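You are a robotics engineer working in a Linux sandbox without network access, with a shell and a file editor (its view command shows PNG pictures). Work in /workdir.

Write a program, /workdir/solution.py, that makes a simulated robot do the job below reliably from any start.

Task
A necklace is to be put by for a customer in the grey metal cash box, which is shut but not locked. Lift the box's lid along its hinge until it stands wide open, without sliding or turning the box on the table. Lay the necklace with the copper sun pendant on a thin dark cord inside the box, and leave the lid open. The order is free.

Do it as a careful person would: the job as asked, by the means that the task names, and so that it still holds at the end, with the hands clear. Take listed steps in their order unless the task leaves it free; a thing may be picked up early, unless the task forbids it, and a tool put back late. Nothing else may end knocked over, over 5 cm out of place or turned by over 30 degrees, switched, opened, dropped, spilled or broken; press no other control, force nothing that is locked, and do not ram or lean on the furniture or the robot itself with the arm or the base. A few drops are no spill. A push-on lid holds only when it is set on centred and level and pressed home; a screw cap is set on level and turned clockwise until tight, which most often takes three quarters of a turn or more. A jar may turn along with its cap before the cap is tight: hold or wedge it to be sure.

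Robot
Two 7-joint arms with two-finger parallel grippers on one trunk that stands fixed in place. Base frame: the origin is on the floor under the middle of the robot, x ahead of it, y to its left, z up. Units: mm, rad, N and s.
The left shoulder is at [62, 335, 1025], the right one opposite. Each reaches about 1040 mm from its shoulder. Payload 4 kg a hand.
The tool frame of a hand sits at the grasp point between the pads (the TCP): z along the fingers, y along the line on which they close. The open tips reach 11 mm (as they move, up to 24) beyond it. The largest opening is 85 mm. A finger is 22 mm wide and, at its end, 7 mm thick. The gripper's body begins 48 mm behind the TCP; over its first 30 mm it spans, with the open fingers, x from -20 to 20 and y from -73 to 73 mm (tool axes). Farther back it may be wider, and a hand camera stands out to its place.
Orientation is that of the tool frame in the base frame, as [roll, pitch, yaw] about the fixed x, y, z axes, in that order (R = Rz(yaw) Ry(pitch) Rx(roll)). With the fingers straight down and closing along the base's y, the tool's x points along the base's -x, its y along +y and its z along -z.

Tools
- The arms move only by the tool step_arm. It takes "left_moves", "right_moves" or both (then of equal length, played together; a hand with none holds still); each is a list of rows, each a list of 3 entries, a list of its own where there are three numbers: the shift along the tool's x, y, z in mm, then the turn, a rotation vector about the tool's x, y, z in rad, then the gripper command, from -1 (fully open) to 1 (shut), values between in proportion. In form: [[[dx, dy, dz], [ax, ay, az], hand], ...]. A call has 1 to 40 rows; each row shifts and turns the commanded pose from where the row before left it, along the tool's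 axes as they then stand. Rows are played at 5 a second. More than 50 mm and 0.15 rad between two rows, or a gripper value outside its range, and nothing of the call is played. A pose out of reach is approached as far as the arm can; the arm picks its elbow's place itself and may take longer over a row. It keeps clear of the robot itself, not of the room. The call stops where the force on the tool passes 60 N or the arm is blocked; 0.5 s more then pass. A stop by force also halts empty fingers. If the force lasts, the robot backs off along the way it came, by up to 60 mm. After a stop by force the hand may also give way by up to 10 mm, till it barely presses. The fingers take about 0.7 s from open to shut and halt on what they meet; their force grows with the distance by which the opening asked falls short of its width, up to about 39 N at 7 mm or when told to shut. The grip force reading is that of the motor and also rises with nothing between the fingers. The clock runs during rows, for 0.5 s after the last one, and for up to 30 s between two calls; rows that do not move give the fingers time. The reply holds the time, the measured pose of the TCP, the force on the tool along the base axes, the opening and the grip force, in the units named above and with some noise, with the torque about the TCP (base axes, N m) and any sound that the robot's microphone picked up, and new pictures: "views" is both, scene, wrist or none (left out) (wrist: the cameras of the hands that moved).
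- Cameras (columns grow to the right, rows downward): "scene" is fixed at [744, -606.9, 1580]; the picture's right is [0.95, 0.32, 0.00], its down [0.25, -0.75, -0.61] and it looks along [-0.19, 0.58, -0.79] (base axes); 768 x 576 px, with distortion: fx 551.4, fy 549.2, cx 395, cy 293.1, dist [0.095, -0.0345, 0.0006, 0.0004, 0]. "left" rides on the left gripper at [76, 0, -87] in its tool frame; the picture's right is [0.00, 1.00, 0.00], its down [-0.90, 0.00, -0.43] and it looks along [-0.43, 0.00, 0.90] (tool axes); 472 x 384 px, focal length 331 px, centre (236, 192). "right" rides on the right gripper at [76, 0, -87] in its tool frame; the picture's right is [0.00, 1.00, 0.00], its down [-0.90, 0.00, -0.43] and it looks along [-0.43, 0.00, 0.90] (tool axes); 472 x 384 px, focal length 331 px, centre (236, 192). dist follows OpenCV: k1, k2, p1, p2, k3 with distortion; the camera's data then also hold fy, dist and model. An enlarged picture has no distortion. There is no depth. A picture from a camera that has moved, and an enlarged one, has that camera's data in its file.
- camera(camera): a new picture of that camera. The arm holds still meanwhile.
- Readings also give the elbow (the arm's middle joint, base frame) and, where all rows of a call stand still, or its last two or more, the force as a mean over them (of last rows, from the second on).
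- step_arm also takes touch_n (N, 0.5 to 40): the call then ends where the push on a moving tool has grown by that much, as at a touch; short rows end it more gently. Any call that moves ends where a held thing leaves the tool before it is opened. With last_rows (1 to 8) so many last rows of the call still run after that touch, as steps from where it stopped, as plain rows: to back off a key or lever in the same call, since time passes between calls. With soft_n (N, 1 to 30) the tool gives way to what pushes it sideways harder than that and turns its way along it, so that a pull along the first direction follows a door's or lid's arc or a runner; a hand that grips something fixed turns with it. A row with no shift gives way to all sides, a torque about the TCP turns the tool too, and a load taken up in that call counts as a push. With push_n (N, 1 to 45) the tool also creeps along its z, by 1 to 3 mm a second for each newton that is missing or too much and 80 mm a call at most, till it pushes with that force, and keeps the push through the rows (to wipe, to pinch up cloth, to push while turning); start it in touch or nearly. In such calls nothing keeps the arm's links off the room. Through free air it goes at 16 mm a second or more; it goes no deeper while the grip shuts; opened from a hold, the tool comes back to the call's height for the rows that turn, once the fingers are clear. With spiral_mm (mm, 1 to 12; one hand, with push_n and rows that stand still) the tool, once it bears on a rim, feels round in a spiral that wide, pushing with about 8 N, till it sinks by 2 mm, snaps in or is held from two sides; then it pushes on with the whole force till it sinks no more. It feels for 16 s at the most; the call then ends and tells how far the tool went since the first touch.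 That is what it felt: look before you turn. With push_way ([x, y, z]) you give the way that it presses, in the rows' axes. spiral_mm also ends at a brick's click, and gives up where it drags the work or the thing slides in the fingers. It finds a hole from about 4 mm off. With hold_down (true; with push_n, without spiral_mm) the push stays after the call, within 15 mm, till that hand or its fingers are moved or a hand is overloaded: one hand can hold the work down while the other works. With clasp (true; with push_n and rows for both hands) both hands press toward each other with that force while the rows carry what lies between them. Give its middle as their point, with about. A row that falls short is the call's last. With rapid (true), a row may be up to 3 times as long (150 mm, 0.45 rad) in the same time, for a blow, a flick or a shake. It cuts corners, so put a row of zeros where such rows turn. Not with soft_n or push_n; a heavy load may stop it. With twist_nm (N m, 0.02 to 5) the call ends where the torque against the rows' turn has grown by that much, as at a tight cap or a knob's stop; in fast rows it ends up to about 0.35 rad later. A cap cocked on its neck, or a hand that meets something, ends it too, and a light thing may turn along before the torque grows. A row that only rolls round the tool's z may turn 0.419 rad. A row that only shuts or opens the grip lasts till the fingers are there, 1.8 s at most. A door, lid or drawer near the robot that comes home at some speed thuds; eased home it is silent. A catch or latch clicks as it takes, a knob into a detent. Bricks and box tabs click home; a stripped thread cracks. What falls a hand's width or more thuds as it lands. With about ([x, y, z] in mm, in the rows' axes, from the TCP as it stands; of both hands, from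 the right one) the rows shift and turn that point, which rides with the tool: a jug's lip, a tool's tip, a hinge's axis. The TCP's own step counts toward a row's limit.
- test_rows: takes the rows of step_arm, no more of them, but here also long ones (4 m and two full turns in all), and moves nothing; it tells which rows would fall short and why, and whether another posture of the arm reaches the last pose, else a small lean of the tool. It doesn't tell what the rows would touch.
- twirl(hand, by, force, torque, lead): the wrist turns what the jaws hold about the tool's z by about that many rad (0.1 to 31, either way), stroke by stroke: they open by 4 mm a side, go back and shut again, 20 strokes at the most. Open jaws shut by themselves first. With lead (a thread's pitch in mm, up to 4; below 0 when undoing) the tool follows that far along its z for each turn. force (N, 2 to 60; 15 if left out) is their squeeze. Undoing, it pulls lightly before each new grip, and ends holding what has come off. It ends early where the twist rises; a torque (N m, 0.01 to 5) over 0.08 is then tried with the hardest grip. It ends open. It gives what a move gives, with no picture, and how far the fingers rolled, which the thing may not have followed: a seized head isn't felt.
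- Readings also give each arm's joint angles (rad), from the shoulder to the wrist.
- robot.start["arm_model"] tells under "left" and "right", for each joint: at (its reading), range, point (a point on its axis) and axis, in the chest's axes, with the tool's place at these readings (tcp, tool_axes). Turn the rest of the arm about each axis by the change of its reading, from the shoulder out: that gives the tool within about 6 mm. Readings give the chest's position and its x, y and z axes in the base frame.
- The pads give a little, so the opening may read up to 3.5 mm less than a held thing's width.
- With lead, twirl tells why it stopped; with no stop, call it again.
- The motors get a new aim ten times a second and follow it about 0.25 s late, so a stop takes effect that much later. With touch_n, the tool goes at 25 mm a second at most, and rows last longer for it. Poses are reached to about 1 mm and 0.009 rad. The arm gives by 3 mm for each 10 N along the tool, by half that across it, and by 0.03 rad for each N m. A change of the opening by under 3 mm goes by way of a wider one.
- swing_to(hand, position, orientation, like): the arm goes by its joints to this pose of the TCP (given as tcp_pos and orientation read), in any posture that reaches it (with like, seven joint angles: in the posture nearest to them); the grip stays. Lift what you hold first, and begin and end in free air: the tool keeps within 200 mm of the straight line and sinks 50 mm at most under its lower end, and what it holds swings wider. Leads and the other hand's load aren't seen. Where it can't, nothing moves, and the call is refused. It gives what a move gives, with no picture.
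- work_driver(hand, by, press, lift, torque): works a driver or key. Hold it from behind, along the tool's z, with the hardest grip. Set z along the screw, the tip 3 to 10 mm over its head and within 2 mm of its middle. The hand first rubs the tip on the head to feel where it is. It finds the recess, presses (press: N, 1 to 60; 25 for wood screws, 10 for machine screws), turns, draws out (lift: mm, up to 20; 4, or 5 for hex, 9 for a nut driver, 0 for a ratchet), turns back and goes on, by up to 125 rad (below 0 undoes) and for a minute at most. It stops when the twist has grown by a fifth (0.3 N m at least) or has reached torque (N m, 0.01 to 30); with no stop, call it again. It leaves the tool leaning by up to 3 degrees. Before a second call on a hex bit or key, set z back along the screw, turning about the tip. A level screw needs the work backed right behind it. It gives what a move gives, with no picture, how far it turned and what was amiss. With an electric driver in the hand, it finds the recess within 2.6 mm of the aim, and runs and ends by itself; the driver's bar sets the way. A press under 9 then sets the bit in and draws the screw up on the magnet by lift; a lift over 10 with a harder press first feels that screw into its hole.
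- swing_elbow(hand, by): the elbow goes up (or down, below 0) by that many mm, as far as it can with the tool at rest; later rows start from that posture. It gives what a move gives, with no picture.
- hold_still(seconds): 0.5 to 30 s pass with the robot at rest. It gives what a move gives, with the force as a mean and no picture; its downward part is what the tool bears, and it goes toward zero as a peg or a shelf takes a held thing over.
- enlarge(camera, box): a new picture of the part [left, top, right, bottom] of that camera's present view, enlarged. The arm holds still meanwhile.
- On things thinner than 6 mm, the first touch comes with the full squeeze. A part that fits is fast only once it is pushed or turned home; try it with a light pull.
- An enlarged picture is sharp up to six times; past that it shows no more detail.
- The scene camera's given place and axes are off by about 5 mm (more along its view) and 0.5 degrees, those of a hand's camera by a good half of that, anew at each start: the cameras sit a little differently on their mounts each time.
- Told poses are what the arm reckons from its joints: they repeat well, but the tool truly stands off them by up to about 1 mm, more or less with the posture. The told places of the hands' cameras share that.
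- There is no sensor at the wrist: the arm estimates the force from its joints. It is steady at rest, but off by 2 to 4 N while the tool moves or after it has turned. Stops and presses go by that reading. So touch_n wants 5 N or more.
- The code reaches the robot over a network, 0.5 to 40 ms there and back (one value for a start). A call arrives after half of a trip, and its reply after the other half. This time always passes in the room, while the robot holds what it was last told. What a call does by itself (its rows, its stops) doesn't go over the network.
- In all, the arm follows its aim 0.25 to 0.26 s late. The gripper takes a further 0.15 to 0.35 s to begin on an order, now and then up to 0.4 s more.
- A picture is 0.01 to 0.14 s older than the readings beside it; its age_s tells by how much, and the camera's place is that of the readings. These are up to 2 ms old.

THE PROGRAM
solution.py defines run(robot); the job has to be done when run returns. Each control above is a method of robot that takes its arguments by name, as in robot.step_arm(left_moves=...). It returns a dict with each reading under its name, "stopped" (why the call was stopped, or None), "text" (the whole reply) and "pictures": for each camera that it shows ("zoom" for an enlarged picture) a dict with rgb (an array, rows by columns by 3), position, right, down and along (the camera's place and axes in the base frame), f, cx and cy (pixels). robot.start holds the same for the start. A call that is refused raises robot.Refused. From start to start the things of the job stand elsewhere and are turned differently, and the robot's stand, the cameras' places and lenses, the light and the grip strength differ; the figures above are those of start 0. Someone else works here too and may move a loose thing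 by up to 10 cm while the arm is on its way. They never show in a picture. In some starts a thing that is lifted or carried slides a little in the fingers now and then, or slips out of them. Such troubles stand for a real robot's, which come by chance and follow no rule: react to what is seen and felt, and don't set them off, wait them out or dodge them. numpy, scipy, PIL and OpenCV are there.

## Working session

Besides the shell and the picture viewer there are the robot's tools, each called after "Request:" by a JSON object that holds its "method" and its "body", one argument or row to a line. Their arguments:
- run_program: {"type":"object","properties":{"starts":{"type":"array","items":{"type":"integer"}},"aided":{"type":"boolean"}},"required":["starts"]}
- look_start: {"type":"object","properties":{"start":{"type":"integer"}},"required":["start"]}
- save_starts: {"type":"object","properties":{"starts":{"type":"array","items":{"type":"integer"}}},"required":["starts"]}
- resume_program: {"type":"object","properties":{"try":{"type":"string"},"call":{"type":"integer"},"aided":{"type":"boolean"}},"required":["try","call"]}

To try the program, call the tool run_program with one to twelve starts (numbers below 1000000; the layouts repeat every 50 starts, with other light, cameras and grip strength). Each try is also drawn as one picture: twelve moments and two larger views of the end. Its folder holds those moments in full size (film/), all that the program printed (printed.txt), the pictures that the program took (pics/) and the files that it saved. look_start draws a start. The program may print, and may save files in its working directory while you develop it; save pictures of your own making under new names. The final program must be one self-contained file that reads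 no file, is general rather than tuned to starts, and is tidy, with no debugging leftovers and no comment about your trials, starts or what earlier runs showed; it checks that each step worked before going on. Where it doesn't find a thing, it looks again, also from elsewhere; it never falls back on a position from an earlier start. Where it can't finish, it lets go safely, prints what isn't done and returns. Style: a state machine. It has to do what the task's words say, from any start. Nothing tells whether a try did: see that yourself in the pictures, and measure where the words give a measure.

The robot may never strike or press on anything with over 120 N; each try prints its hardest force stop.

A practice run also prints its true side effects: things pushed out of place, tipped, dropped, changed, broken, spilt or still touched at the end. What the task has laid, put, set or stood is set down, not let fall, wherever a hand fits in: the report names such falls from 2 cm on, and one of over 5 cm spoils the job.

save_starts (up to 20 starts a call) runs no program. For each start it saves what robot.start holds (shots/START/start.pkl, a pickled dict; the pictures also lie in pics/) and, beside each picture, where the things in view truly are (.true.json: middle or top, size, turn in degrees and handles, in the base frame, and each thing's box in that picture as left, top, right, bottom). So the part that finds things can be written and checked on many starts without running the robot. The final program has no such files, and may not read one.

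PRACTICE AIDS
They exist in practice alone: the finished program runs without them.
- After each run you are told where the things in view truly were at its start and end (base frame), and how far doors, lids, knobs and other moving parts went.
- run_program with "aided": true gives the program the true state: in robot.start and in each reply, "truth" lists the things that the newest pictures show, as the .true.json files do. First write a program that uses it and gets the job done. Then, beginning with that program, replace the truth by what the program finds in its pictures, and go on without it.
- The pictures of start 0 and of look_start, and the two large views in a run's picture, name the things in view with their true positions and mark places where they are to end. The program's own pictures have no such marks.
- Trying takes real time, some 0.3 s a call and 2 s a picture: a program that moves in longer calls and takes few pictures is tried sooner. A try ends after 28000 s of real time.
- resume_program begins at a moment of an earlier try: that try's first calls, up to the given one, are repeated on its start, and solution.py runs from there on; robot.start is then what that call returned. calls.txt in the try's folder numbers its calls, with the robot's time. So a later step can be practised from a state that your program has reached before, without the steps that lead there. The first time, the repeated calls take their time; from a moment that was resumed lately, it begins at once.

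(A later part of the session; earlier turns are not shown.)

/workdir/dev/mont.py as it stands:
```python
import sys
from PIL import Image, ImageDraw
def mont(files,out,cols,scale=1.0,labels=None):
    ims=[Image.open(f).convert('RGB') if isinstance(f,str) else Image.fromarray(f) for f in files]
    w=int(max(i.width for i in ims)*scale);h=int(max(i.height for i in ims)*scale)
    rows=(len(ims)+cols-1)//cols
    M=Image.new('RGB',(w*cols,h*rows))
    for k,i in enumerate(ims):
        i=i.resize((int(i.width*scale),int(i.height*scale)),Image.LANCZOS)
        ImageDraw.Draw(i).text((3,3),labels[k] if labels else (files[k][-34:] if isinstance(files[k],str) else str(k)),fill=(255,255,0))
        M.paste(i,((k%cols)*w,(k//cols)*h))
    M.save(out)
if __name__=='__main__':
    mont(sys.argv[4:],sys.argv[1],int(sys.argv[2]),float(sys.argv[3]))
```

Request:
{"method": "run_program", "body": {
  "starts": [40,41,42,43,44,45,46,47,48,49]
}}

```text
start 40: the program ran to its end; ended at 133 s after 87 calls; force stops 0; side effects: none; picture: runs/075_start40/film.png
truly, at the start (base frame, mm): lid of the cash box middle [698.0, -308.0, 828.0], turned to -0.0 degrees (shut 0.0, open 100.0); copper sun necklace middle [741.0, 234.0, 753.0], turned -90.0 degrees; cash box middle [695.0, -306.0, 777.0], turned -129.0 degrees; green stone pendant middle [631.0, 85.0, 759.0], turned -90.0 degrees; drop charm middle [627.0, 63.0, 756.0], turned -90.0 degrees; turquoise shell pendant middle [630.0, 32.0, 757.0], turned -90.0 degrees; cash box key middle [639.0, -270.0, 785.0], turned to 90.0 degrees (shut 0.0, open 90.0); dolphin charm middle [636.0, 53.0, 756.0], turned -90.0 degrees; copper bangle middle [647.0, 150.0, 756.0], turned -90.0 degrees; shell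 charm middle [652.0, 48.0, 756.0], turned -90.0 degrees; linen liner middle [652.0, 50.0, 753.0], turned -90.0 degrees; seahorse charm middle [659.0, 58.0, 758.0], turned -90.0 degrees; malachite sun pendant middle [635.0, -22.0, 758.0], turned -90.0 degrees; linen liner middle [652.0, 152.0, 754.0], turned -90.0 degrees; lapis pendant middle [672.0, 82.0, 758.0], turned -90.0 degrees; copper sun charm middle [666.0, 35.0, 758.0], turned -90.0 degrees
truly, at the end (base frame, mm): lid of the cash box middle [786.0, -380.0, 878.0], turned to 100.0 degrees (shut 0.0, open 100.0); copper sun necklace middle [675.0, -303.0, 757.0], turned -53.0 degrees; open cash box top [699.0, -309.0, 753.0], turned -129.0 degrees; cash box middle [696.0, -307.0, 777.0], turned -129.0 degrees; cash box key middle [639.0, -270.0, 785.0], turned to 90.0 degrees (shut 0.0, open 90.0); rose quartz earring middle [693.0, 355.0, 754.0], turned -90.0 degrees; wire heart earring middle [683.0, 303.0, 752.0], turned -90.0 degrees; large hoop earring middle [742.0, 337.0, 751.0], turned -90.0 degrees; large hoop earring middle [740.0, 313.0, 751.0], turned -90.0 degrees; wire heart earring middle [684.0, 268.0, 753.0], turned -90.0 degrees; rose quartz earring middle [686.0, 408.0, 754.0], turned -90.0 degrees; fluted hoop earring middle [636.0, 360.0, 751.0], turned -90.0 degrees; beaded ring earring middle [633.0, 305.0, 752.0], turned -90.0 degrees; oval hoop earring middle [738.0, 278.0, 752.0], turned -90.0 degrees; thick hoop earring middle [769.0, 330.0, 752.0], turned -90.0 degrees; fluted hoop earring middle [638.0, 391.0, 751.0], turned -90.0 degrees
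truly, parts that move: lid of the cash box turns from 0 (shut) to 100 (open) degrees: -0 at the start, -0 to 100 on the way, 100 at the end; cash box key turns from 0 (shut) to 90 (open) degrees: 90 at the start, 90 to 90 on the way, 90 at the end

start 41: the program ran to its end; ended at 139 s after 83 calls; force stops 0; side effects: none; picture: runs/075_start41/film.png
truly, at the start (base frame, mm): lid of the cash box middle [690.0, -236.0, 828.0], turned to -0.0 degrees (shut 0.0, open 100.0); copper sun necklace middle [741.0, 284.0, 753.0], turned -90.0 degrees; cash box middle [686.0, -235.0, 777.0], turned -99.0 degrees; cash box key middle [619.0, -232.0, 785.0], turned to 90.0 degrees (shut 0.0, open 90.0); turquoise shell pendant middle [630.0, 82.0, 757.0], turned -90.0 degrees; drop charm middle [627.0, 113.0, 756.0], turned -90.0 degrees; malachite sun pendant middle [635.0, 28.0, 758.0], turned -90.0 degrees; green stone pendant middle [631.0, 135.0, 759.0], turned -90.0 degrees; dolphin charm middle [636.0, 103.0, 756.0], turned -90.0 degrees; lapis sun pendant middle [635.0, -27.0, 758.0], turned -90.0 degrees; shell charm middle [652.0, 98.0, 756.0], turned -90.0 degrees; linen liner middle [652.0, 100.0, 753.0], turned -90.0 degrees; seahorse charm middle [659.0, 108.0, 758.0], turned -90.0 degrees; linen liner middle [652.0, -2.0, 754.0], turned -90.0 degrees; copper sun charm middle [666.0, 85.0, 758.0], turned -90.0 degrees; fish bead middle [676.0, 62.0, 757.0], turned -90.0 degrees
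truly, at the end (base frame, mm): lid of the cash box middle [801.0, -254.0, 878.0], turned to 100.0 degrees (shut 0.0, open 100.0); copper sun necklace middle [667.0, -242.0, 757.0], turned -25.0 degrees; open cash box top [692.0, -236.0, 753.0], turned -99.0 degrees; cash box middle [687.0, -236.0, 777.0], turned -99.0 degrees; cash box key middle [619.0, -232.0, 785.0], turned to 90.0 degrees (shut 0.0, open 90.0); wire heart earring middle [684.0, 318.0, 753.0], turned -90.0 degrees; wire heart earring middle [683.0, 353.0, 752.0], turned -90.0 degrees; oval hoop earring middle [738.0, 328.0, 752.0], turned -90.0 degrees; beaded ring earring middle [634.0, 328.0, 752.0], turned -90.0 degrees; rose quartz earring middle [693.0, 405.0, 754.0], turned -90.0 degrees; oval hoop earring middle [741.0, 309.0, 752.0], turned -90.0 degrees; beaded ring earring middle [633.0, 355.0, 752.0], turned -90.0 degrees; large hoop earring middle [741.0, 363.0, 751.0], turned -90.0 degrees; large hoop earring middle [742.0, 387.0, 751.0], turned -90.0 degrees; oblong hoop earring middle [773.0, 329.0, 751.0], turned -90.0 degrees; thick hoop earring middle [776.0, 360.0, 752.0], turned -90.0 degrees
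truly, parts that move: lid of the cash box turns from 0 (shut) to 100 (open) degrees: -0 at the start, -0 to 100 on the way, 100 at the end; cash box key turns from 0 (shut) to 90 (open) degrees: 90 at the start, 90 to 90 on the way, 90 at the end

start 42: the program ran to its end; ended at 154 s after 85 calls; force stops 0; side effects: copper sun necklace was let fall 3 cm into its place; picture: runs/075_start42/film.png
truly, at the start (base frame, mm): lid of the cash box middle [679.0, -388.0, 828.0], turned to -0.0 degrees (shut 0.0, open 100.0); copper sun necklace middle [741.0, 234.0, 753.0], turned -90.0 degrees; cash box middle [675.0, -389.0, 777.0], turned -78.0 degrees; green stone pendant middle [631.0, 85.0, 759.0], turned -90.0 degrees; turquoise shell pendant middle [630.0, 32.0, 757.0], turned -90.0 degrees; drop charm middle [627.0, 63.0, 756.0], turned -90.0 degrees; dolphin charm middle [636.0, 53.0, 756.0], turned -90.0 degrees; shell charm middle [652.0, 48.0, 756.0], turned -90.0 degrees; malachite stone charm middle [645.0, 17.0, 757.0], turned -90.0 degrees; seahorse charm middle [659.0, 58.0, 758.0], turned -90.0 degrees; linen liner middle [652.0, 50.0, 753.0], turned -90.0 degrees; malachite sun pendant middle [635.0, -22.0, 758.0], turned -90.0 degrees; copper sun charm middle [666.0, 35.0, 758.0], turned -90.0 degrees; lapis pendant middle [672.0, 82.0, 758.0], turned -90.0 degrees; copper bangle middle [647.0, 150.0, 756.0], turned -90.0 degrees; fish bead middle [676.0, 12.0, 757.0], turned -90.0 degrees
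truly, at the end (base frame, mm): lid of the cash box middle [789.0, -364.0, 878.0], turned to 100.0 degrees (shut 0.0, open 100.0); copper sun necklace middle [679.0, -371.0, 757.0], turned -131.0 degrees; open cash box top [680.0, -388.0, 753.0], turned -77.0 degrees; cash box middle [676.0, -389.0, 777.0], turned -77.0 degrees; cash box key middle [612.0, -410.0, 785.0], turned to 90.0 degrees (shut 0.0, open 90.0); rose quartz earring middle [693.0, 355.0, 754.0], turned -90.0 degrees; wire heart earring middle [683.0, 303.0, 752.0], turned -90.0 degrees; large hoop earring middle [742.0, 337.0, 751.0], turned -90.0 degrees; large hoop earring middle [740.0, 313.0, 751.0], turned -90.0 degrees; wire heart earring middle [684.0, 268.0, 753.0], turned -90.0 degrees; fluted hoop earring middle [636.0, 360.0, 751.0], turned -90.0 degrees; rose quartz earring middle [686.0, 408.0, 754.0], turned -90.0 degrees; beaded ring earring middle [633.0, 305.0, 752.0], turned -90.0 degrees; oval hoop earring middle [738.0, 278.0, 752.0], turned -90.0 degrees; thick hoop earring middle [769.0, 330.0, 752.0], turned -90.0 degrees; fluted hoop earring middle [638.0, 391.0, 751.0], turned -90.0 degrees
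truly, parts that move: lid of the cash box turns from 0 (shut) to 100 (open) degrees: -0 at the start, -0 to 100 on the way, 100 at the end; cash box key turns from 0 (shut) to 90 (open) degrees: 90 at the start, 90 to 90 on the way, 90 at the end

start 43: the program ran to its end; ended at 136 s after 86 calls; force stops 0; side effects: none; picture: runs/075_start43/film.png
truly, at the start (base frame, mm): lid of the cash box middle [615.0, -387.0, 828.0], turned to -0.0 degrees (shut 0.0, open 100.0); copper sun necklace middle [691.0, 284.0, 753.0], turned -90.0 degrees; cash box middle [618.0, -388.0, 777.0], turned 76.0 degrees; malachite sun pendant middle [585.0, 28.0, 758.0], turned -90.0 degrees; lapis sun pendant middle [585.0, -27.0, 758.0], turned -90.0 degrees; linen liner middle [602.0, -2.0, 754.0], turned -90.0 degrees; cash box key middle [685.0, -398.0, 785.0], turned to 90.0 degrees (shut 0.0, open 90.0); garnet sun pendant middle [625.0, 0.0, 758.0], turned -90.0 degrees; malachite stone charm middle [595.0, 67.0, 757.0], turned -90.0 degrees; turquoise shell pendant middle [580.0, 82.0, 757.0], turned -90.0 degrees; fish bead middle [626.0, 62.0, 757.0], turned -90.0 degrees; copper sun charm middle [616.0, 85.0, 758.0], turned -90.0 degrees; dolphin charm middle [586.0, 103.0, 756.0], turned -90.0 degrees; shell charm middle [602.0, 98.0, 756.0], turned -90.0 degrees; drop charm middle [577.0, 113.0, 756.0], turned -90.0 degrees; linen liner middle [602.0, 100.0, 753.0], turned -90.0 degrees
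truly, at the end (base frame, mm): lid of the cash box middle [506.0, -359.0, 878.0], turned to 100.0 degrees (shut 0.0, open 100.0); copper sun necklace middle [582.0, -389.0, 757.0], turned -27.0 degrees; open cash box top [613.0, -387.0, 753.0], turned 76.0 degrees; cash box middle [618.0, -388.0, 777.0], turned 76.0 degrees; cash box key middle [685.0, -397.0, 785.0], turned to 90.0 degrees (shut 0.0, open 90.0); oval hoop earring middle [688.0, 328.0, 752.0], turned -90.0 degrees; oval hoop earring middle [691.0, 309.0, 752.0], turned -90.0 degrees; large hoop earring middle [691.0, 363.0, 751.0], turned -90.0 degrees; oblong hoop earring middle [723.0, 329.0, 751.0], turned -90.0 degrees; thick hoop earring middle [726.0, 360.0, 752.0], turned -90.0 degrees; oblong hoop earring middle [726.0, 314.0, 751.0], turned -90.0 degrees; wire heart earring middle [634.0, 318.0, 753.0], turned -90.0 degrees; thick hoop earring middle [719.0, 380.0, 752.0], turned -90.0 degrees; large hoop earring middle [692.0, 387.0, 751.0], turned -90.0 degrees; wire heart earring middle [633.0, 353.0, 752.0], turned -90.0 degrees; round hoop earring middle [751.0, 358.0, 752.0], turned -90.0 degrees
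truly, parts that move: lid of the cash box turns from 0 (shut) to 100 (open) degrees: -0 at the start, -0 to 100 on the way, 100 at the end; cash box key turns from 0 (shut) to 90 (open) degrees: 90 at the start, 90 to 90 on the way, 90 at the end

start 44: the program ran to its end; ended at 141 s after 90 calls; force stops 0; side effects: none; picture: runs/075_start44/film.png
truly, at the start (base frame, mm): lid of the cash box middle [688.0, -425.0, 828.0], turned to -0.0 degrees (shut 0.0, open 100.0); copper sun necklace middle [741.0, 234.0, 753.0], turned -90.0 degrees; cash box middle [691.0, -424.0, 777.0], turned 102.0 degrees; malachite sun pendant middle [635.0, -22.0, 758.0], turned -90.0 degrees; lapis sun pendant middle [635.0, -77.0, 758.0], turned -90.0 degrees; turquoise shell pendant middle [630.0, 32.0, 757.0], turned -90.0 degrees; drop charm middle [627.0, 63.0, 756.0], turned -90.0 degrees; linen liner middle [652.0, -52.0, 754.0], turned -90.0 degrees; dolphin charm middle [636.0, 53.0, 756.0], turned -90.0 degrees; green stone pendant middle [631.0, 85.0, 759.0], turned -90.0 degrees; shell charm middle [652.0, 48.0, 756.0], turned -90.0 degrees; linen liner middle [652.0, 50.0, 753.0], turned -90.0 degrees; garnet sun pendant middle [675.0, -50.0, 758.0], turned -90.0 degrees; seahorse charm middle [659.0, 58.0, 758.0], turned -90.0 degrees; copper sun charm middle [666.0, 35.0, 758.0], turned -90.0 degrees; fish bead middle [676.0, 12.0, 757.0], turned -90.0 degrees
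truly, at the end (base frame, mm): lid of the cash box middle [576.0, -448.0, 878.0], turned to 100.0 degrees (shut 0.0, open 100.0); copper sun necklace middle [686.0, -410.0, 757.0], turned -133.0 degrees; open cash box top [685.0, -426.0, 753.0], turned 102.0 degrees; cash box middle [689.0, -425.0, 777.0], turned 102.0 degrees; cash box key middle [754.0, -404.0, 785.0], turned to 90.0 degrees (shut 0.0, open 90.0); rose quartz earring middle [693.0, 355.0, 754.0], turned -90.0 degrees; wire heart earring middle [683.0, 303.0, 752.0], turned -90.0 degrees; large hoop earring middle [742.0, 337.0, 751.0], turned -90.0 degrees; large hoop earring middle [740.0, 313.0, 751.0], turned -90.0 degrees; wire heart earring middle [684.0, 268.0, 753.0], turned -90.0 degrees; rose quartz earring middle [686.0, 408.0, 754.0], turned -90.0 degrees; fluted hoop earring middle [636.0, 360.0, 751.0], turned -90.0 degrees; beaded ring earring middle [633.0, 305.0, 752.0], turned -90.0 degrees; oval hoop earring middle [738.0, 278.0, 752.0], turned -90.0 degrees; thick hoop earring middle [769.0, 330.0, 752.0], turned -90.0 degrees; beaded ring earring middle [634.0, 278.0, 752.0], turned -90.0 degrees
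truly, parts that move: lid of the cash box turns from 0 (shut) to 100 (open) degrees: -0 at the start, -0 to 100 on the way, 100 at the end; cash box key turns from 0 (shut) to 90 (open) degrees: 90 at the start, 90 to 90 on the way, 90 at the end

start 45: the program ran to its end; ended at 154 s after 86 calls; force stops 0; side effects: none; picture: runs/075_start45/film.png
truly, at the start (base frame, mm): lid of the cash box middle [707.0, -318.0, 828.0], turned to -0.0 degrees (shut 0.0, open 100.0); copper sun necklace middle [741.0, 334.0, 753.0], turned -90.0 degrees; cash box middle [707.0, -315.0, 777.0], turned -176.0 degrees; lapis sun pendant middle [635.0, 23.0, 758.0], turned -90.0 degrees; malachite sun pendant middle [635.0, 78.0, 758.0], turned -90.0 degrees; linen liner middle [652.0, 48.0, 754.0], turned -90.0 degrees; turquoise shell pendant middle [630.0, 132.0, 757.0], turned -90.0 degrees; garnet sun pendant middle [675.0, 50.0, 758.0], turned -90.0 degrees; dolphin charm middle [636.0, 153.0, 756.0], turned -90.0 degrees; fish bead middle [676.0, 112.0, 757.0], turned -90.0 degrees; drop charm middle [627.0, 163.0, 756.0], turned -90.0 degrees; shell charm middle [652.0, 148.0, 756.0], turned -90.0 degrees; copper sun charm middle [666.0, 135.0, 758.0], turned -90.0 degrees; cash box key middle [695.0, -248.0, 785.0], turned to 90.0 degrees (shut 0.0, open 90.0); linen liner middle [652.0, 150.0, 753.0], turned -90.0 degrees; seahorse charm middle [659.0, 158.0, 758.0], turned -90.0 degrees
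truly, at the end (base frame, mm): lid of the cash box middle [714.0, -432.0, 878.0], turned to 100.0 degrees (shut 0.0, open 100.0); copper sun necklace middle [697.0, -298.0, 757.0], turned -104.0 degrees; open cash box top [707.0, -321.0, 753.0], turned -176.0 degrees; cash box middle [706.0, -317.0, 777.0], turned -176.0 degrees; cash box key middle [695.0, -250.0, 785.0], turned to 90.0 degrees (shut 0.0, open 90.0); wide plain copper ring middle [727.0, 251.0, 765.0], turned -90.0 degrees; wire heart earring middle [684.0, 368.0, 753.0], turned -90.0 degrees; jasper copper ring middle [740.0, 275.0, 757.0], turned -90.0 degrees; oval hoop earring middle [741.0, 359.0, 752.0], turned -90.0 degrees; oval hoop earring middle [738.0, 378.0, 752.0], turned -90.0 degrees; wire heart earring middle [683.0, 403.0, 752.0], turned -90.0 degrees; beaded ring earring middle [634.0, 378.0, 752.0], turned -90.0 degrees; copper bangle middle [647.0, 250.0, 756.0], turned -90.0 degrees; carnelian copper ring middle [788.0, 263.0, 766.0], turned -91.0 degrees; linen liner middle [652.0, 252.0, 754.0], turned -90.0 degrees; amethyst copper ring middle [747.0, 248.0, 757.0], turned -90.0 degrees
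truly, parts that move: lid of the cash box turns from 0 (shut) to 100 (open) degrees: -0 at the start, -0 to 100 on the way, 100 at the end; cash box key turns from 0 (shut) to 90 (open) degrees: 90 at the start, 90 to 90 on the way, 90 at the end

start 46: the program ran to its end; ended at 152 s after 89 calls; force stops 0; side effects: none; picture: runs/075_start46/film.png
truly, at the start (base frame, mm): lid of the cash box middle [748.0, -403.0, 828.0], turned to -0.0 degrees (shut 0.0, open 100.0); copper sun necklace middle [791.0, 234.0, 753.0], turned -90.0 degrees; cash box middle [751.0, -402.0, 777.0], turned 106.0 degrees
truly, at the end (base frame, mm): lid of the cash box middle [637.0, -434.0, 878.0], turned to 100.0 degrees (shut 0.0, open 100.0); copper sun necklace middle [737.0, -394.0, 757.0], turned -133.0 degrees; open cash box top [744.0, -403.0, 753.0], turned 106.0 degrees; cash box middle [748.0, -402.0, 777.0], turned 106.0 degrees; cash box key middle [811.0, -377.0, 785.0], turned to 90.0 degrees (shut 0.0, open 90.0); beaded ring earring middle [683.0, 305.0, 752.0], turned -90.0 degrees; fluted hoop earring middle [686.0, 360.0, 751.0], turned -90.0 degrees; rose quartz earring middle [743.0, 355.0, 754.0], turned -90.0 degrees; wire heart earring middle [733.0, 303.0, 752.0], turned -90.0 degrees; beaded ring earring middle [684.0, 278.0, 752.0], turned -90.0 degrees; fluted hoop earring middle [688.0, 391.0, 751.0], turned -90.0 degrees; jewellery brush middle [940.0, -340.0, 767.0], turned -90.0 degrees; wire heart earring middle [734.0, 268.0, 753.0], turned -90.0 degrees; rose quartz earring middle [736.0, 408.0, 754.0], turned -90.0 degrees; turquoise wrapped pendant middle [922.0, -423.0, 754.0], turned -90.0 degrees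; large hoop earring middle [792.0, 337.0, 751.0], turned -90.0 degrees
truly, parts that move: lid of the cash box turns from 0 (shut) to 100 (open) degrees: -0 at the start, -0 to 100 on the way, 100 at the end; cash box key turns from 0 (shut) to 90 (open) degrees: 90 at the start, 90 to 90 on the way, 90 at the end

start 47: the program ran to its end; ended at 147 s after 82 calls; force stops 0; side effects: none; picture: runs/075_start47/film.png
truly, at the start (base frame, mm): lid of the cash box middle [759.0, -399.0, 828.0], turned to -0.0 degrees (shut 0.0, open 100.0); copper sun necklace middle [741.0, 284.0, 753.0], turned -90.0 degrees; cash box middle [755.0, -399.0, 777.0], turned -92.0 degrees; lapis sun pendant middle [635.0, -27.0, 758.0], turned -90.0 degrees; malachite sun pendant middle [635.0, 28.0, 758.0], turned -90.0 degrees; linen liner middle [652.0, -2.0, 754.0], turned -90.0 degrees; turquoise shell pendant middle [630.0, 82.0, 757.0], turned -90.0 degrees; garnet sun pendant middle [675.0, 0.0, 758.0], turned -90.0 degrees; dolphin charm middle [636.0, 103.0, 756.0], turned -90.0 degrees; fish bead middle [676.0, 62.0, 757.0], turned -90.0 degrees; drop charm middle [627.0, 113.0, 756.0], turned -90.0 degrees; shell charm middle [652.0, 98.0, 756.0], turned -90.0 degrees; copper sun charm middle [666.0, 86.0, 758.0], turned -90.0 degrees; linen liner middle [652.0, 100.0, 753.0], turned -90.0 degrees; seahorse charm middle [659.0, 108.0, 758.0], turned -90.0 degrees; green stone pendant middle [631.0, 135.0, 759.0], turned -90.0 degrees
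truly, at the end (base frame, mm): lid of the cash box middle [872.0, -402.0, 878.0], turned to 100.0 degrees (shut 0.0, open 100.0); copper sun necklace middle [751.0, -388.0, 757.0], turned -148.0 degrees; open cash box top [761.0, -399.0, 753.0], turned -92.0 degrees; cash box middle [756.0, -399.0, 777.0], turned -92.0 degrees; cash box key middle [689.0, -404.0, 785.0], turned to 90.0 degrees (shut 0.0, open 90.0); wire heart earring middle [684.0, 318.0, 753.0], turned -90.0 degrees; wire heart earring middle [683.0, 353.0, 752.0], turned -90.0 degrees; oval hoop earring middle [738.0, 328.0, 752.0], turned -90.0 degrees; rose quartz earring middle [693.0, 405.0, 754.0], turned -90.0 degrees; oval hoop earring middle [741.0, 309.0, 752.0], turned -90.0 degrees; beaded ring earring middle [634.0, 328.0, 752.0], turned -90.0 degrees; large hoop earring middle [740.0, 363.0, 751.0], turned -90.0 degrees; beaded ring earring middle [633.0, 355.0, 752.0], turned -90.0 degrees; large hoop earring middle [742.0, 387.0, 751.0], turned -90.0 degrees; oblong hoop earring middle [776.0, 314.0, 751.0], turned -90.0 degrees; fluted hoop earring middle [636.0, 410.0, 751.0], turned -90.0 degrees
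truly, parts that move: lid of the cash box turns from 0 (shut) to 100 (open) degrees: -0 at the start, -0 to 100 on the way, 100 at the end; cash box key turns from 0 (shut) to 90 (open) degrees: 90 at the start, 90 to 90 on the way, 90 at the end; start key of the ultrasonic cleaner slides from 0 (shut) to 2 (open) mm: -0 at the start, -0 to -0 on the way, -0 at the end

start 48: the program ran to its end; ended at 143 s after 91 calls; force stops 0; side effects: copper sun necklace was let fall 3 cm into its place; picture: runs/075_start48/film.png
truly, at the start (base frame, mm): lid of the cash box middle [675.0, -254.0, 828.0], turned to -0.0 degrees (shut 0.0, open 100.0); copper sun necklace middle [741.0, 334.0, 753.0], turned -90.0 degrees; cash box middle [678.0, -254.0, 777.0], turned 94.0 degrees; malachite sun pendant middle [635.0, 78.0, 758.0], turned -90.0 degrees; lapis sun pendant middle [635.0, 23.0, 758.0], turned -90.0 degrees; turquoise shell pendant middle [630.0, 132.0, 757.0], turned -90.0 degrees; linen liner middle [652.0, 48.0, 754.0], turned -90.0 degrees; garnet sun pendant middle [675.0, 50.0, 758.0], turned -90.0 degrees; dolphin charm middle [636.0, 153.0, 756.0], turned -90.0 degrees; drop charm middle [627.0, 163.0, 756.0], turned -90.0 degrees; fish bead middle [676.0, 112.0, 757.0], turned -90.0 degrees; shell charm middle [652.0, 148.0, 756.0], turned -90.0 degrees; copper sun charm middle [666.0, 135.0, 758.0], turned -90.0 degrees; linen liner middle [652.0, 150.0, 753.0], turned -90.0 degrees; green stone pendant middle [631.0, 185.0, 759.0], turned -90.0 degrees; seahorse charm middle [659.0, 158.0, 758.0], turned -90.0 degrees
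truly, at the end (base frame, mm): lid of the cash box middle [562.0, -263.0, 878.0], turned to 100.0 degrees (shut 0.0, open 100.0); copper sun necklace middle [654.0, -263.0, 757.0], turned -11.0 degrees; open cash box top [673.0, -255.0, 753.0], turned 94.0 degrees; cash box middle [678.0, -255.0, 777.0], turned 94.0 degrees; cash box key middle [744.0, -243.0, 785.0], turned to 90.0 degrees (shut 0.0, open 90.0); wire heart earring middle [684.0, 368.0, 753.0], turned -90.0 degrees; wide plain copper ring middle [727.0, 251.0, 765.0], turned -90.0 degrees; jasper copper ring middle [740.0, 275.0, 757.0], turned -90.0 degrees; oval hoop earring middle [741.0, 359.0, 752.0], turned -90.0 degrees; oval hoop earring middle [738.0, 378.0, 752.0], turned -90.0 degrees; wire heart earring middle [683.0, 403.0, 752.0], turned -90.0 degrees; beaded ring earring middle [634.0, 378.0, 752.0], turned -90.0 degrees; copper bangle middle [647.0, 250.0, 756.0], turned -90.0 degrees; carnelian copper ring middle [788.0, 263.0, 766.0], turned -91.0 degrees; linen liner middle [652.0, 252.0, 754.0], turned -90.0 degrees; amethyst copper ring middle [747.0, 248.0, 757.0], turned -90.0 degrees
truly, parts that move: lid of the cash box turns from 0 (shut) to 100 (open) degrees: -0 at the start, -0 to 100 on the way, 100 at the end; cash box key turns from 0 (shut) to 90 (open) degrees: 90 at the start, 90 to 90 on the way, 90 at the end

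start 49: the program ran to its end; ended at 164 s after 95 calls; force stops 0; side effects: none; picture: runs/075_start49/film.png
truly, at the start (base frame, mm): lid of the cash box middle [684.0, -278.0, 828.0], turned to -0.0 degrees (shut 0.0, open 100.0); copper sun necklace middle [741.0, 284.0, 753.0], turned -90.0 degrees; cash box middle [687.0, -277.0, 777.0], turned 107.0 degrees; turquoise shell pendant middle [630.0, 82.0, 757.0], turned -90.0 degrees; drop charm middle [627.0, 113.0, 756.0], turned -90.0 degrees; green stone pendant middle [631.0, 135.0, 759.0], turned -90.0 degrees; dolphin charm middle [636.0, 103.0, 756.0], turned -90.0 degrees; malachite sun pendant middle [635.0, 28.0, 758.0], turned -90.0 degrees; shell charm middle [652.0, 98.0, 756.0], turned -90.0 degrees; linen liner middle [652.0, 100.0, 753.0], turned -90.0 degrees; seahorse charm middle [659.0, 108.0, 758.0], turned -90.0 degrees; copper sun charm middle [666.0, 85.0, 758.0], turned -90.0 degrees; lapis sun pendant middle [635.0, -27.0, 758.0], turned -90.0 degrees; lapis pendant middle [672.0, 132.0, 758.0], turned -90.0 degrees; linen liner middle [652.0, -2.0, 754.0], turned -90.0 degrees; fish bead middle [676.0, 62.0, 757.0], turned -90.0 degrees
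truly, at the end (base frame, mm): lid of the cash box middle [575.0, -314.0, 878.0], turned to 100.0 degrees (shut 0.0, open 100.0); copper sun necklace middle [684.0, -269.0, 757.0], turned -136.0 degrees; open cash box top [681.0, -280.0, 753.0], turned 108.0 degrees; cash box middle [686.0, -278.0, 777.0], turned 108.0 degrees; cash box key middle [748.0, -251.0, 785.0], turned to 90.0 degrees (shut 0.0, open 90.0); wire heart earring middle [684.0, 318.0, 753.0], turned -90.0 degrees; wire heart earring middle [683.0, 353.0, 752.0], turned -90.0 degrees; oval hoop earring middle [738.0, 328.0, 752.0], turned -90.0 degrees; beaded ring earring middle [634.0, 328.0, 752.0], turned -90.0 degrees; oval hoop earring middle [741.0, 309.0, 752.0], turned -90.0 degrees; rose quartz earring middle [693.0, 405.0, 754.0], turned -90.0 degrees; beaded ring earring middle [633.0, 355.0, 752.0], turned -90.0 degrees; large hoop earring middle [741.0, 363.0, 751.0], turned -90.0 degrees; large hoop earring middle [742.0, 387.0, 751.0], turned -90.0 degrees; oblong hoop earring middle [773.0, 329.0, 751.0], turned -90.0 degrees; oblong hoop earring middle [776.0, 314.0, 751.0], turned -90.0 degrees
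truly, parts that move: lid of the cash box turns from 0 (shut) to 100 (open) degrees: -0 at the start, -0 to 100 on the way, 100 at the end; cash box key turns from 0 (shut) to 90 (open) degrees: 90 at the start, 90 to 90 on the way, 90 at the end
approach_lid: the box is not where it was
```

View /workdir/runs/075_start42/film.png

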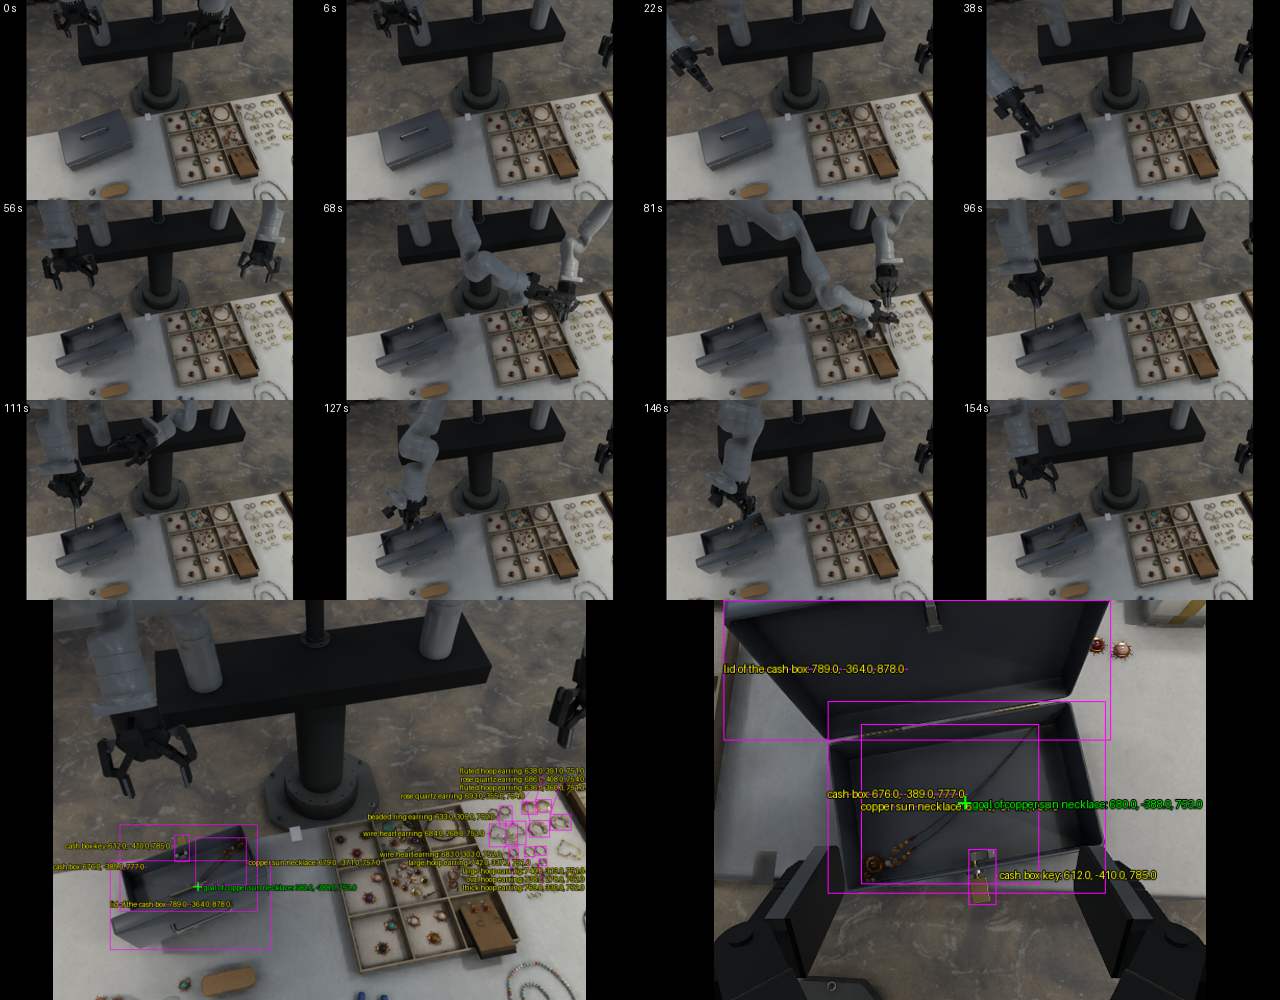

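```bash
cd /workdir; tail -28 runs/075_start42/calls.txt | tr '\n' ';'; echo; tail -30 runs/075_start48/calls.txt | tr '\n' ';'; echo; ls runs/075_start42/pics | grep png | tr '\n' ' '; ls runs/075_start42/film; cat dev/g.py
```

```text
58 107.6 s step_arm;59 109.0 s step_arm;60 109.0 s camera;61 109.0 s enlarge;62 110.7 s step_arm;63 110.8 s camera;64 110.8 s enlarge;65 111.7 s step_arm;66 111.7 s test_rows;67 116.5 s step_arm;68 120.3 s swing_to;69 121.0 s step_arm;70 121.8 s step_arm;71 126.7 s step_arm;72 131.2 s step_arm;73 132.9 s step_arm;74 137.7 s step_arm;75 141.1 s step_arm;76 141.8 s step_arm;77 143.8 s step_arm;78 143.8 s camera;79 145.6 s step_arm;80 145.6 s camera;81 146.7 s step_arm;82 152.8 s swing_to;83 153.5 s step_arm;84 154.4 s step_arm;85 154.4 s camera;
62 102.1 s swing_to;63 102.8 s step_arm;64 103.5 s step_arm;65 103.5 s camera;66 103.9 s enlarge;67 104.6 s step_arm;68 105.8 s step_arm;69 105.8 s camera;70 105.8 s enlarge;71 106.9 s step_arm;72 106.9 s camera;73 107.0 s enlarge;74 107.8 s step_arm;75 115.0 s swing_to;76 115.8 s step_arm;77 116.6 s step_arm;78 122.4 s step_arm;79 127.1 s step_arm;80 128.7 s step_arm;81 133.4 s step_arm;82 136.7 s step_arm;83 137.4 s step_arm;84 137.5 s test_rows;85 139.8 s step_arm;86 140.5 s step_arm;87 140.5 s camera;88 141.9 s step_arm;89 141.9 s camera;90 143.1 s step_arm;91 143.1 s camera;
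000_left.png 000_right.png 000_scene.png 001_left.png 002_right.png 003_right.png 004_scene.png 013_right.png 018_right.png 023_right.png 032_right.png 034_left.png 035_zoom.png 044_left.png 057_right.png 064_right.png 070_left.png 071_zoom.png 074_left.png 075_zoom.png 078_left.png 079_zoom.png 096_right.png 099_right.png 105_right.png 00_0s.png
01_6s.png
02_22s.png
03_38s.png
04_56s.png
05_68s.png
06_81s.png
07_96s.png
08_111s.png
09_127s.png
10_146s.png
11_154s.png
# g.py run cols scale gamma cam:slice ...
import sys,glob; sys.path.insert(0,'/workdir/dev')
from mont import mont
from PIL import Image; import numpy as np
run,cols,scale,g=sys.argv[1:5]; fs=[]
for d in ([sorted(glob.glob('/workdir/runs/*'))[-1]] if run=='last' else [d for r in run.split(',') for d in sorted(glob.glob(f'/workdir/runs/{r}'))]):
  for a in sys.argv[5:]:
    cam,sl=a.split('=');f=sorted(glob.glob(f'{d}/pics/*{cam}.png')); fs+=eval('f['+sl+']')
mont([(255*(np.array(Image.open(f).convert('RGB').resize((472,384)))/255)**float(g)).astype('uint8') for f in fs],'/tmp/m.png',int(cols),float(scale),[f.split('/')[-3]+' '+f.split('/')[-1][:-4] for f in fs])
```

```bash
cd /workdir; cat > solution.py <<'EOF'
def run(robot):
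    s=robot.start
    print(s['right_tcp_pos'],s['right_opening'],s.get('heard'))
    robot.camera(camera='right'); robot.enlarge(camera='scene',box=[60,300,360,525])
EOF
```

```text
(no output)
```

Request:
{"method": "resume_program", "body": {
  "try": "075_start42",
  "call": 72
}}

```text
start 42: the program ran to its end; ended at 131 s after 2 calls; force stops 0; side effects: sun cord is still touched; picture: runs/076_start42/film.png
truly, at the start (base frame, mm): lid of the cash box middle [679.0, -388.0, 828.0], turned to -0.0 degrees (shut 0.0, open 100.0); copper sun necklace middle [741.0, 234.0, 753.0], turned -90.0 degrees; cash box middle [675.0, -389.0, 777.0], turned -78.0 degrees; green stone pendant middle [631.0, 85.0, 759.0], turned -90.0 degrees; turquoise shell pendant middle [630.0, 32.0, 757.0], turned -90.0 degrees; drop charm middle [627.0, 63.0, 756.0], turned -90.0 degrees; dolphin charm middle [636.0, 53.0, 756.0], turned -90.0 degrees; shell charm middle [652.0, 48.0, 756.0], turned -90.0 degrees; malachite stone charm middle [645.0, 17.0, 757.0], turned -90.0 degrees; seahorse charm middle [659.0, 58.0, 758.0], turned -90.0 degrees; linen liner middle [652.0, 50.0, 753.0], turned -90.0 degrees; malachite sun pendant middle [635.0, -22.0, 758.0], turned -90.0 degrees; copper sun charm middle [666.0, 35.0, 758.0], turned -90.0 degrees; lapis pendant middle [672.0, 82.0, 758.0], turned -90.0 degrees; copper bangle middle [647.0, 150.0, 756.0], turned -90.0 degrees; fish bead middle [676.0, 12.0, 757.0], turned -90.0 degrees
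truly, at the end (base frame, mm): lid of the cash box middle [789.0, -364.0, 878.0], turned to 100.0 degrees (shut 0.0, open 100.0); copper sun necklace middle [671.0, -371.0, 782.0], turned -139.0 degrees; open cash box top [680.0, -388.0, 753.0], turned -77.0 degrees; cash box middle [676.0, -389.0, 777.0], turned -77.0 degrees; cash box key middle [612.0, -410.0, 785.0], turned to 90.0 degrees (shut 0.0, open 90.0); turquoise wrapped pendant middle [872.0, -423.0, 754.0], turned -90.0 degrees; jewellery brush middle [890.0, -340.0, 767.0], turned -90.0 degrees; garnet wrapped pendant middle [876.0, -541.0, 754.0], turned -90.0 degrees; rose quartz wrapped pendant middle [870.0, -570.0, 754.0], turned -90.0 degrees; polish tin lid middle [978.0, -335.0, 771.0], turned -90.0 degrees; metal polish tin middle [978.0, -335.0, 761.0], turned -90.0 degrees; rose quartz earring middle [693.0, 355.0, 754.0], turned -90.0 degrees; water jug middle [960.0, -485.0, 822.0], turned 110.0 degrees; lapis sun pendant middle [635.0, -77.0, 758.0], turned -90.0 degrees; wire heart earring middle [683.0, 303.0, 752.0], turned -90.0 degrees; large hoop earring middle [742.0, 337.0, 751.0], turned -90.0 degrees
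truly, parts that move: lid of the cash box turns from 0 (shut) to 100 (open) degrees: -0 at the start, -0 to 100 on the way, 100 at the end; cash box key turns from 0 (shut) to 90 (open) degrees: 90 at the start, 90 to 90 on the way, 90 at the end
[678.3, -379.8, 780.0] 0.0 None
```

Request:
{"method": "resume_program", "body": {
  "try": "075_start42",
  "call": 73
}}

```text
start 42: the program ran to its end; ended at 133 s after 2 calls; force stops 0; side effects: copper sun necklace was let fall 3 cm into its place; picture: runs/077_start42/film.png
truly, at the start (base frame, mm): lid of the cash box middle [679.0, -388.0, 828.0], turned to -0.0 degrees (shut 0.0, open 100.0); copper sun necklace middle [741.0, 234.0, 753.0], turned -90.0 degrees; cash box middle [675.0, -389.0, 777.0], turned -78.0 degrees; green stone pendant middle [631.0, 85.0, 759.0], turned -90.0 degrees; turquoise shell pendant middle [630.0, 32.0, 757.0], turned -90.0 degrees; drop charm middle [627.0, 63.0, 756.0], turned -90.0 degrees; dolphin charm middle [636.0, 53.0, 756.0], turned -90.0 degrees; shell charm middle [652.0, 48.0, 756.0], turned -90.0 degrees; malachite stone charm middle [645.0, 17.0, 757.0], turned -90.0 degrees; seahorse charm middle [659.0, 58.0, 758.0], turned -90.0 degrees; linen liner middle [652.0, 50.0, 753.0], turned -90.0 degrees; malachite sun pendant middle [635.0, -22.0, 758.0], turned -90.0 degrees; copper sun charm middle [666.0, 35.0, 758.0], turned -90.0 degrees; lapis pendant middle [672.0, 82.0, 758.0], turned -90.0 degrees; copper bangle middle [647.0, 150.0, 756.0], turned -90.0 degrees; fish bead middle [676.0, 12.0, 757.0], turned -90.0 degrees
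truly, at the end (base frame, mm): lid of the cash box middle [789.0, -364.0, 878.0], turned to 100.0 degrees (shut 0.0, open 100.0); copper sun necklace middle [678.0, -371.0, 757.0], turned -131.0 degrees; open cash box top [680.0, -388.0, 753.0], turned -77.0 degrees; cash box middle [676.0, -389.0, 777.0], turned -77.0 degrees; cash box key middle [612.0, -410.0, 785.0], turned to 90.0 degrees (shut 0.0, open 90.0); turquoise wrapped pendant middle [872.0, -423.0, 754.0], turned -90.0 degrees; jewellery brush middle [890.0, -340.0, 767.0], turned -90.0 degrees; garnet wrapped pendant middle [876.0, -541.0, 754.0], turned -90.0 degrees; rose quartz wrapped pendant middle [870.0, -570.0, 754.0], turned -90.0 degrees; polish tin lid middle [978.0, -335.0, 771.0], turned -90.0 degrees; rose quartz earring middle [693.0, 355.0, 754.0], turned -90.0 degrees; lapis sun pendant middle [635.0, -77.0, 758.0], turned -90.0 degrees; water jug middle [960.0, -485.0, 822.0], turned 110.0 degrees; wire heart earring middle [683.0, 303.0, 752.0], turned -90.0 degrees; large hoop earring middle [742.0, 337.0, 751.0], turned -90.0 degrees; large hoop earring middle [740.0, 313.0, 751.0], turned -90.0 degrees
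truly, parts that move: lid of the cash box turns from 0 (shut) to 100 (open) degrees: -0 at the start, -0 to 100 on the way, 100 at the end; cash box key turns from 0 (shut) to 90 (open) degrees: 90 at the start, 90 to 90 on the way, 90 at the end
[678.1, -378.9, 780.2] 20.1 None
```

Request:
{"method": "resume_program", "body": {
  "try": "075_start42",
  "call": 74
}}

```text
start 42: the program ran to its end; ended at 138 s after 2 calls; force stops 0; side effects: copper sun necklace was let fall 3 cm into its place; picture: runs/078_start42/film.png
truly, at the start (base frame, mm): lid of the cash box middle [679.0, -388.0, 828.0], turned to -0.0 degrees (shut 0.0, open 100.0); copper sun necklace middle [741.0, 234.0, 753.0], turned -90.0 degrees; cash box middle [675.0, -389.0, 777.0], turned -78.0 degrees; green stone pendant middle [631.0, 85.0, 759.0], turned -90.0 degrees; turquoise shell pendant middle [630.0, 32.0, 757.0], turned -90.0 degrees; drop charm middle [627.0, 63.0, 756.0], turned -90.0 degrees; dolphin charm middle [636.0, 53.0, 756.0], turned -90.0 degrees; shell charm middle [652.0, 48.0, 756.0], turned -90.0 degrees; malachite stone charm middle [645.0, 17.0, 757.0], turned -90.0 degrees; seahorse charm middle [659.0, 58.0, 758.0], turned -90.0 degrees; linen liner middle [652.0, 50.0, 753.0], turned -90.0 degrees; malachite sun pendant middle [635.0, -22.0, 758.0], turned -90.0 degrees; copper sun charm middle [666.0, 35.0, 758.0], turned -90.0 degrees; lapis pendant middle [672.0, 82.0, 758.0], turned -90.0 degrees; copper bangle middle [647.0, 150.0, 756.0], turned -90.0 degrees; fish bead middle [676.0, 12.0, 757.0], turned -90.0 degrees
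truly, at the end (base frame, mm): lid of the cash box middle [789.0, -364.0, 878.0], turned to 100.0 degrees (shut 0.0, open 100.0); copper sun necklace middle [679.0, -371.0, 757.0], turned -131.0 degrees; open cash box top [680.0, -388.0, 753.0], turned -77.0 degrees; cash box middle [676.0, -389.0, 777.0], turned -77.0 degrees; cash box key middle [612.0, -410.0, 785.0], turned to 90.0 degrees (shut 0.0, open 90.0); turquoise wrapped pendant middle [872.0, -423.0, 754.0], turned -90.0 degrees; jewellery brush middle [890.0, -340.0, 767.0], turned -90.0 degrees; garnet wrapped pendant middle [876.0, -541.0, 754.0], turned -90.0 degrees; rose quartz wrapped pendant middle [870.0, -570.0, 754.0], turned -90.0 degrees; polish tin lid middle [978.0, -335.0, 771.0], turned -90.0 degrees; rose quartz earring middle [693.0, 355.0, 754.0], turned -90.0 degrees; lapis sun pendant middle [635.0, -77.0, 758.0], turned -90.0 degrees; water jug middle [960.0, -485.0, 822.0], turned 110.0 degrees; wire heart earring middle [683.0, 303.0, 752.0], turned -90.0 degrees; large hoop earring middle [742.0, 337.0, 751.0], turned -90.0 degrees; large hoop earring middle [740.0, 313.0, 751.0], turned -90.0 degrees
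truly, parts that move: lid of the cash box turns from 0 (shut) to 100 (open) degrees: -0 at the start, -0 to 100 on the way, 100 at the end; cash box key turns from 0 (shut) to 90 (open) degrees: 90 at the start, 90 to 90 on the way, 90 at the end
[678.3, -378.9, 783.5] 20.1 None
```

```bash
cd /workdir; cp /tmp/solution_073.py solution.py; ls runs/076_start42/pics | grep png; python3 dev/g.py '076_start42,077_start42' 2 1.2 0.55 right=-1: zoom=-1:
```

```text
091_right.png
092_zoom.png
```

View /tmp/m.png

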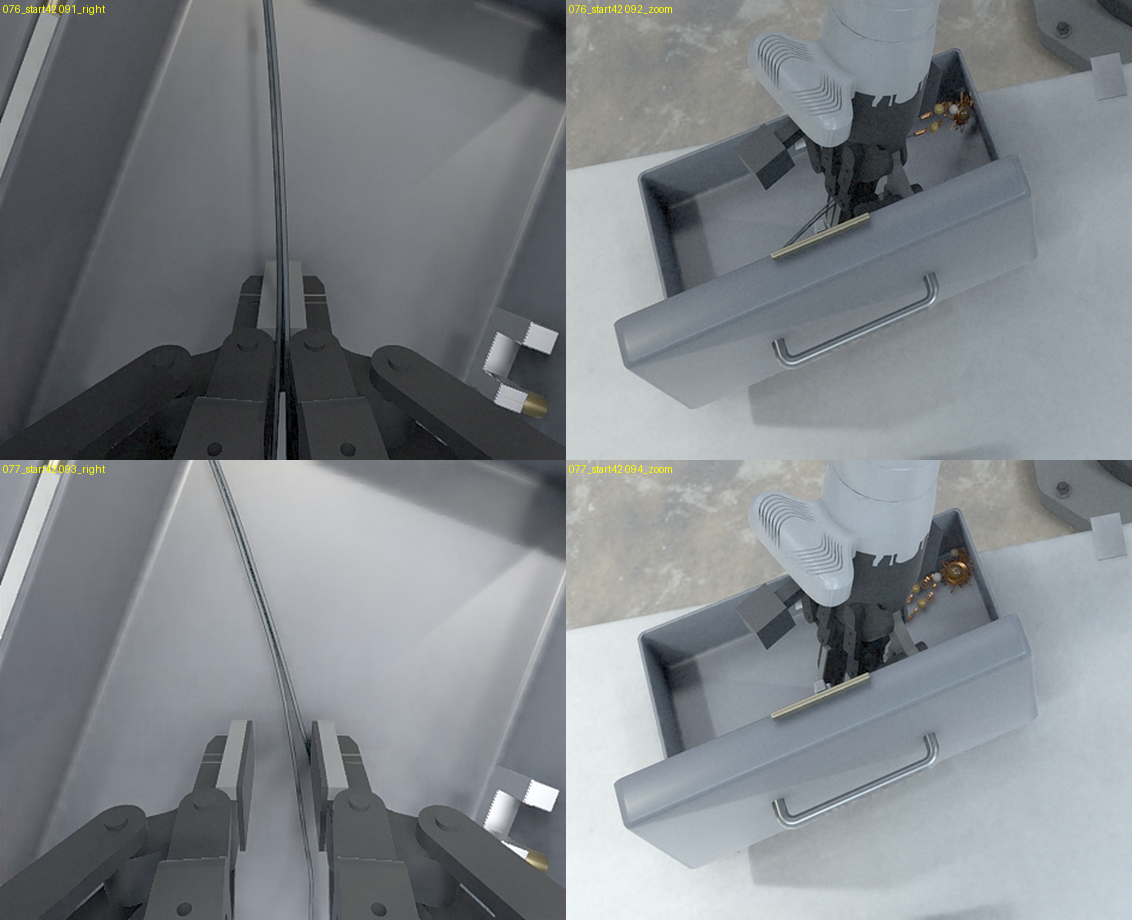

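```bash
cd /workdir; head -c 2500 dev/t_plan.py; echo; echo -----; head -c 2000 dev/t_lay.py
```

```text
exec(open('/workdir/dev/rt.py').read())
class FA(Arm):
    def __init__(s,d,side): s.chain=Chain(d,side); s.side=side
def tbox(s):
    T={}
    for f in glob.glob(f'/workdir/shots/{s}/pics/*.true.json'):
        t=json.load(open(f)); t=t if isinstance(t,list) else t['things']; T.update({x['name']:x for x in t})
    l=T['lid of the cash box']; fr=np.cross(UP,l['axis']); a=(T['cash box']['yaw']-90)*DEG
    c=(np.array(l['pivot'])+76*heading(a)+l['handles'][0])/2
    return Box(c[0],c[1],750,a),T
if __name__=='__main__':
  for s in range(30):
    d=pickle.load(open(f'/workdir/shots/{s}/start.pkl','rb')); R=FA(d,'right')
    b,T=tbox(s); t0=time.time()
    W=reachable(R,[*handle_ways(b),*lip_ways(b)])
    P=np.array(T['copper sun necklace']['centre'])-[691,284,753]+[640,277,808]
    K=reachable(R,list(taking_ways(R,P,heading(-8*DEG),750)))
    print(s,b.middle[:2].round(),round(b.facing/DEG),sum(w.name=='handle' for w in W),sum(w.name=='lip' for w in W),[(w.name,round(w.rank,2),(b.axes.T@w.poses[1][1][:,2]).round(2).tolist()) for w in W[:1]],len(K),K and (round(K[0].rank,2),K[0].poses[-1][1][:,2]),round(time.time()-t0,1))

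-----
exec(open('/workdir/dev/t_plan.py').read().split("if __name__")[0])
for s in range(30):
    d=pickle.load(open(f'/workdir/shots/{s}/start.pkl','rb')); R=FA(d,'right'); L=FA(d,'left')
    b,T=tbox(s); t0=time.time()
    sun=np.array(T['copper sun necklace']['centre'])-[691,284,753]+[580,292,751.5]
    n=Necklace(sun,1,sun+np.outer(CORD_MARKS,heading(-9*DEG)),None)
    pinch,take=picking_ways(L,R,b,n,-1)
    R.aim=take.poses[-1]; R.aim=R.raised(R.shifted(-50*R.aim[1][:,0]),960); R.posture=R.chain.solve(take.posture[None],R.aim[0][None],R.aim[1][None],20)[0][0]
    rm=9
    for p in carrying_poses(R,b): q,r=R.chain.solve(R.posture[None],p[0][None],p[1][None],10); R.posture=q[0]; rm=min(rm,r[0])
    R.aim=p; out=[]
    def desc(w): 
        t=b.axes.T@w.poses[-1][1]; return f'{w.rank:.1f} tu{distance((0*UP,R.aim[1]),(0*UP,w.poses[-1][1]))/100:.1f} sk{np.arcsin(t[0,0])/DEG:.0f} le{np.arcsin(t[2,0])/DEG:.0f} ro{np.arcsin(t[2,1])/DEG:.0f}/{np.arcsin(w.poses[-6][1][2,1])/DEG:.0f} rm{min(room_at_box(b,p,20,Box.WIDE_OPEN) for p in w.poses[-5:]):.0f}'
    for sn in ([-12,0,-108],):
        ws=reachable(R,list(laying_ways(R,b,Box.WIDE_OPEN,np.array(sn))),R.posture); out.append(desc(ws[0]) if ws else 'NONE')
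    print(s,round(b.facing/DEG)%360,round(rm,2),' | '.join(out))
```

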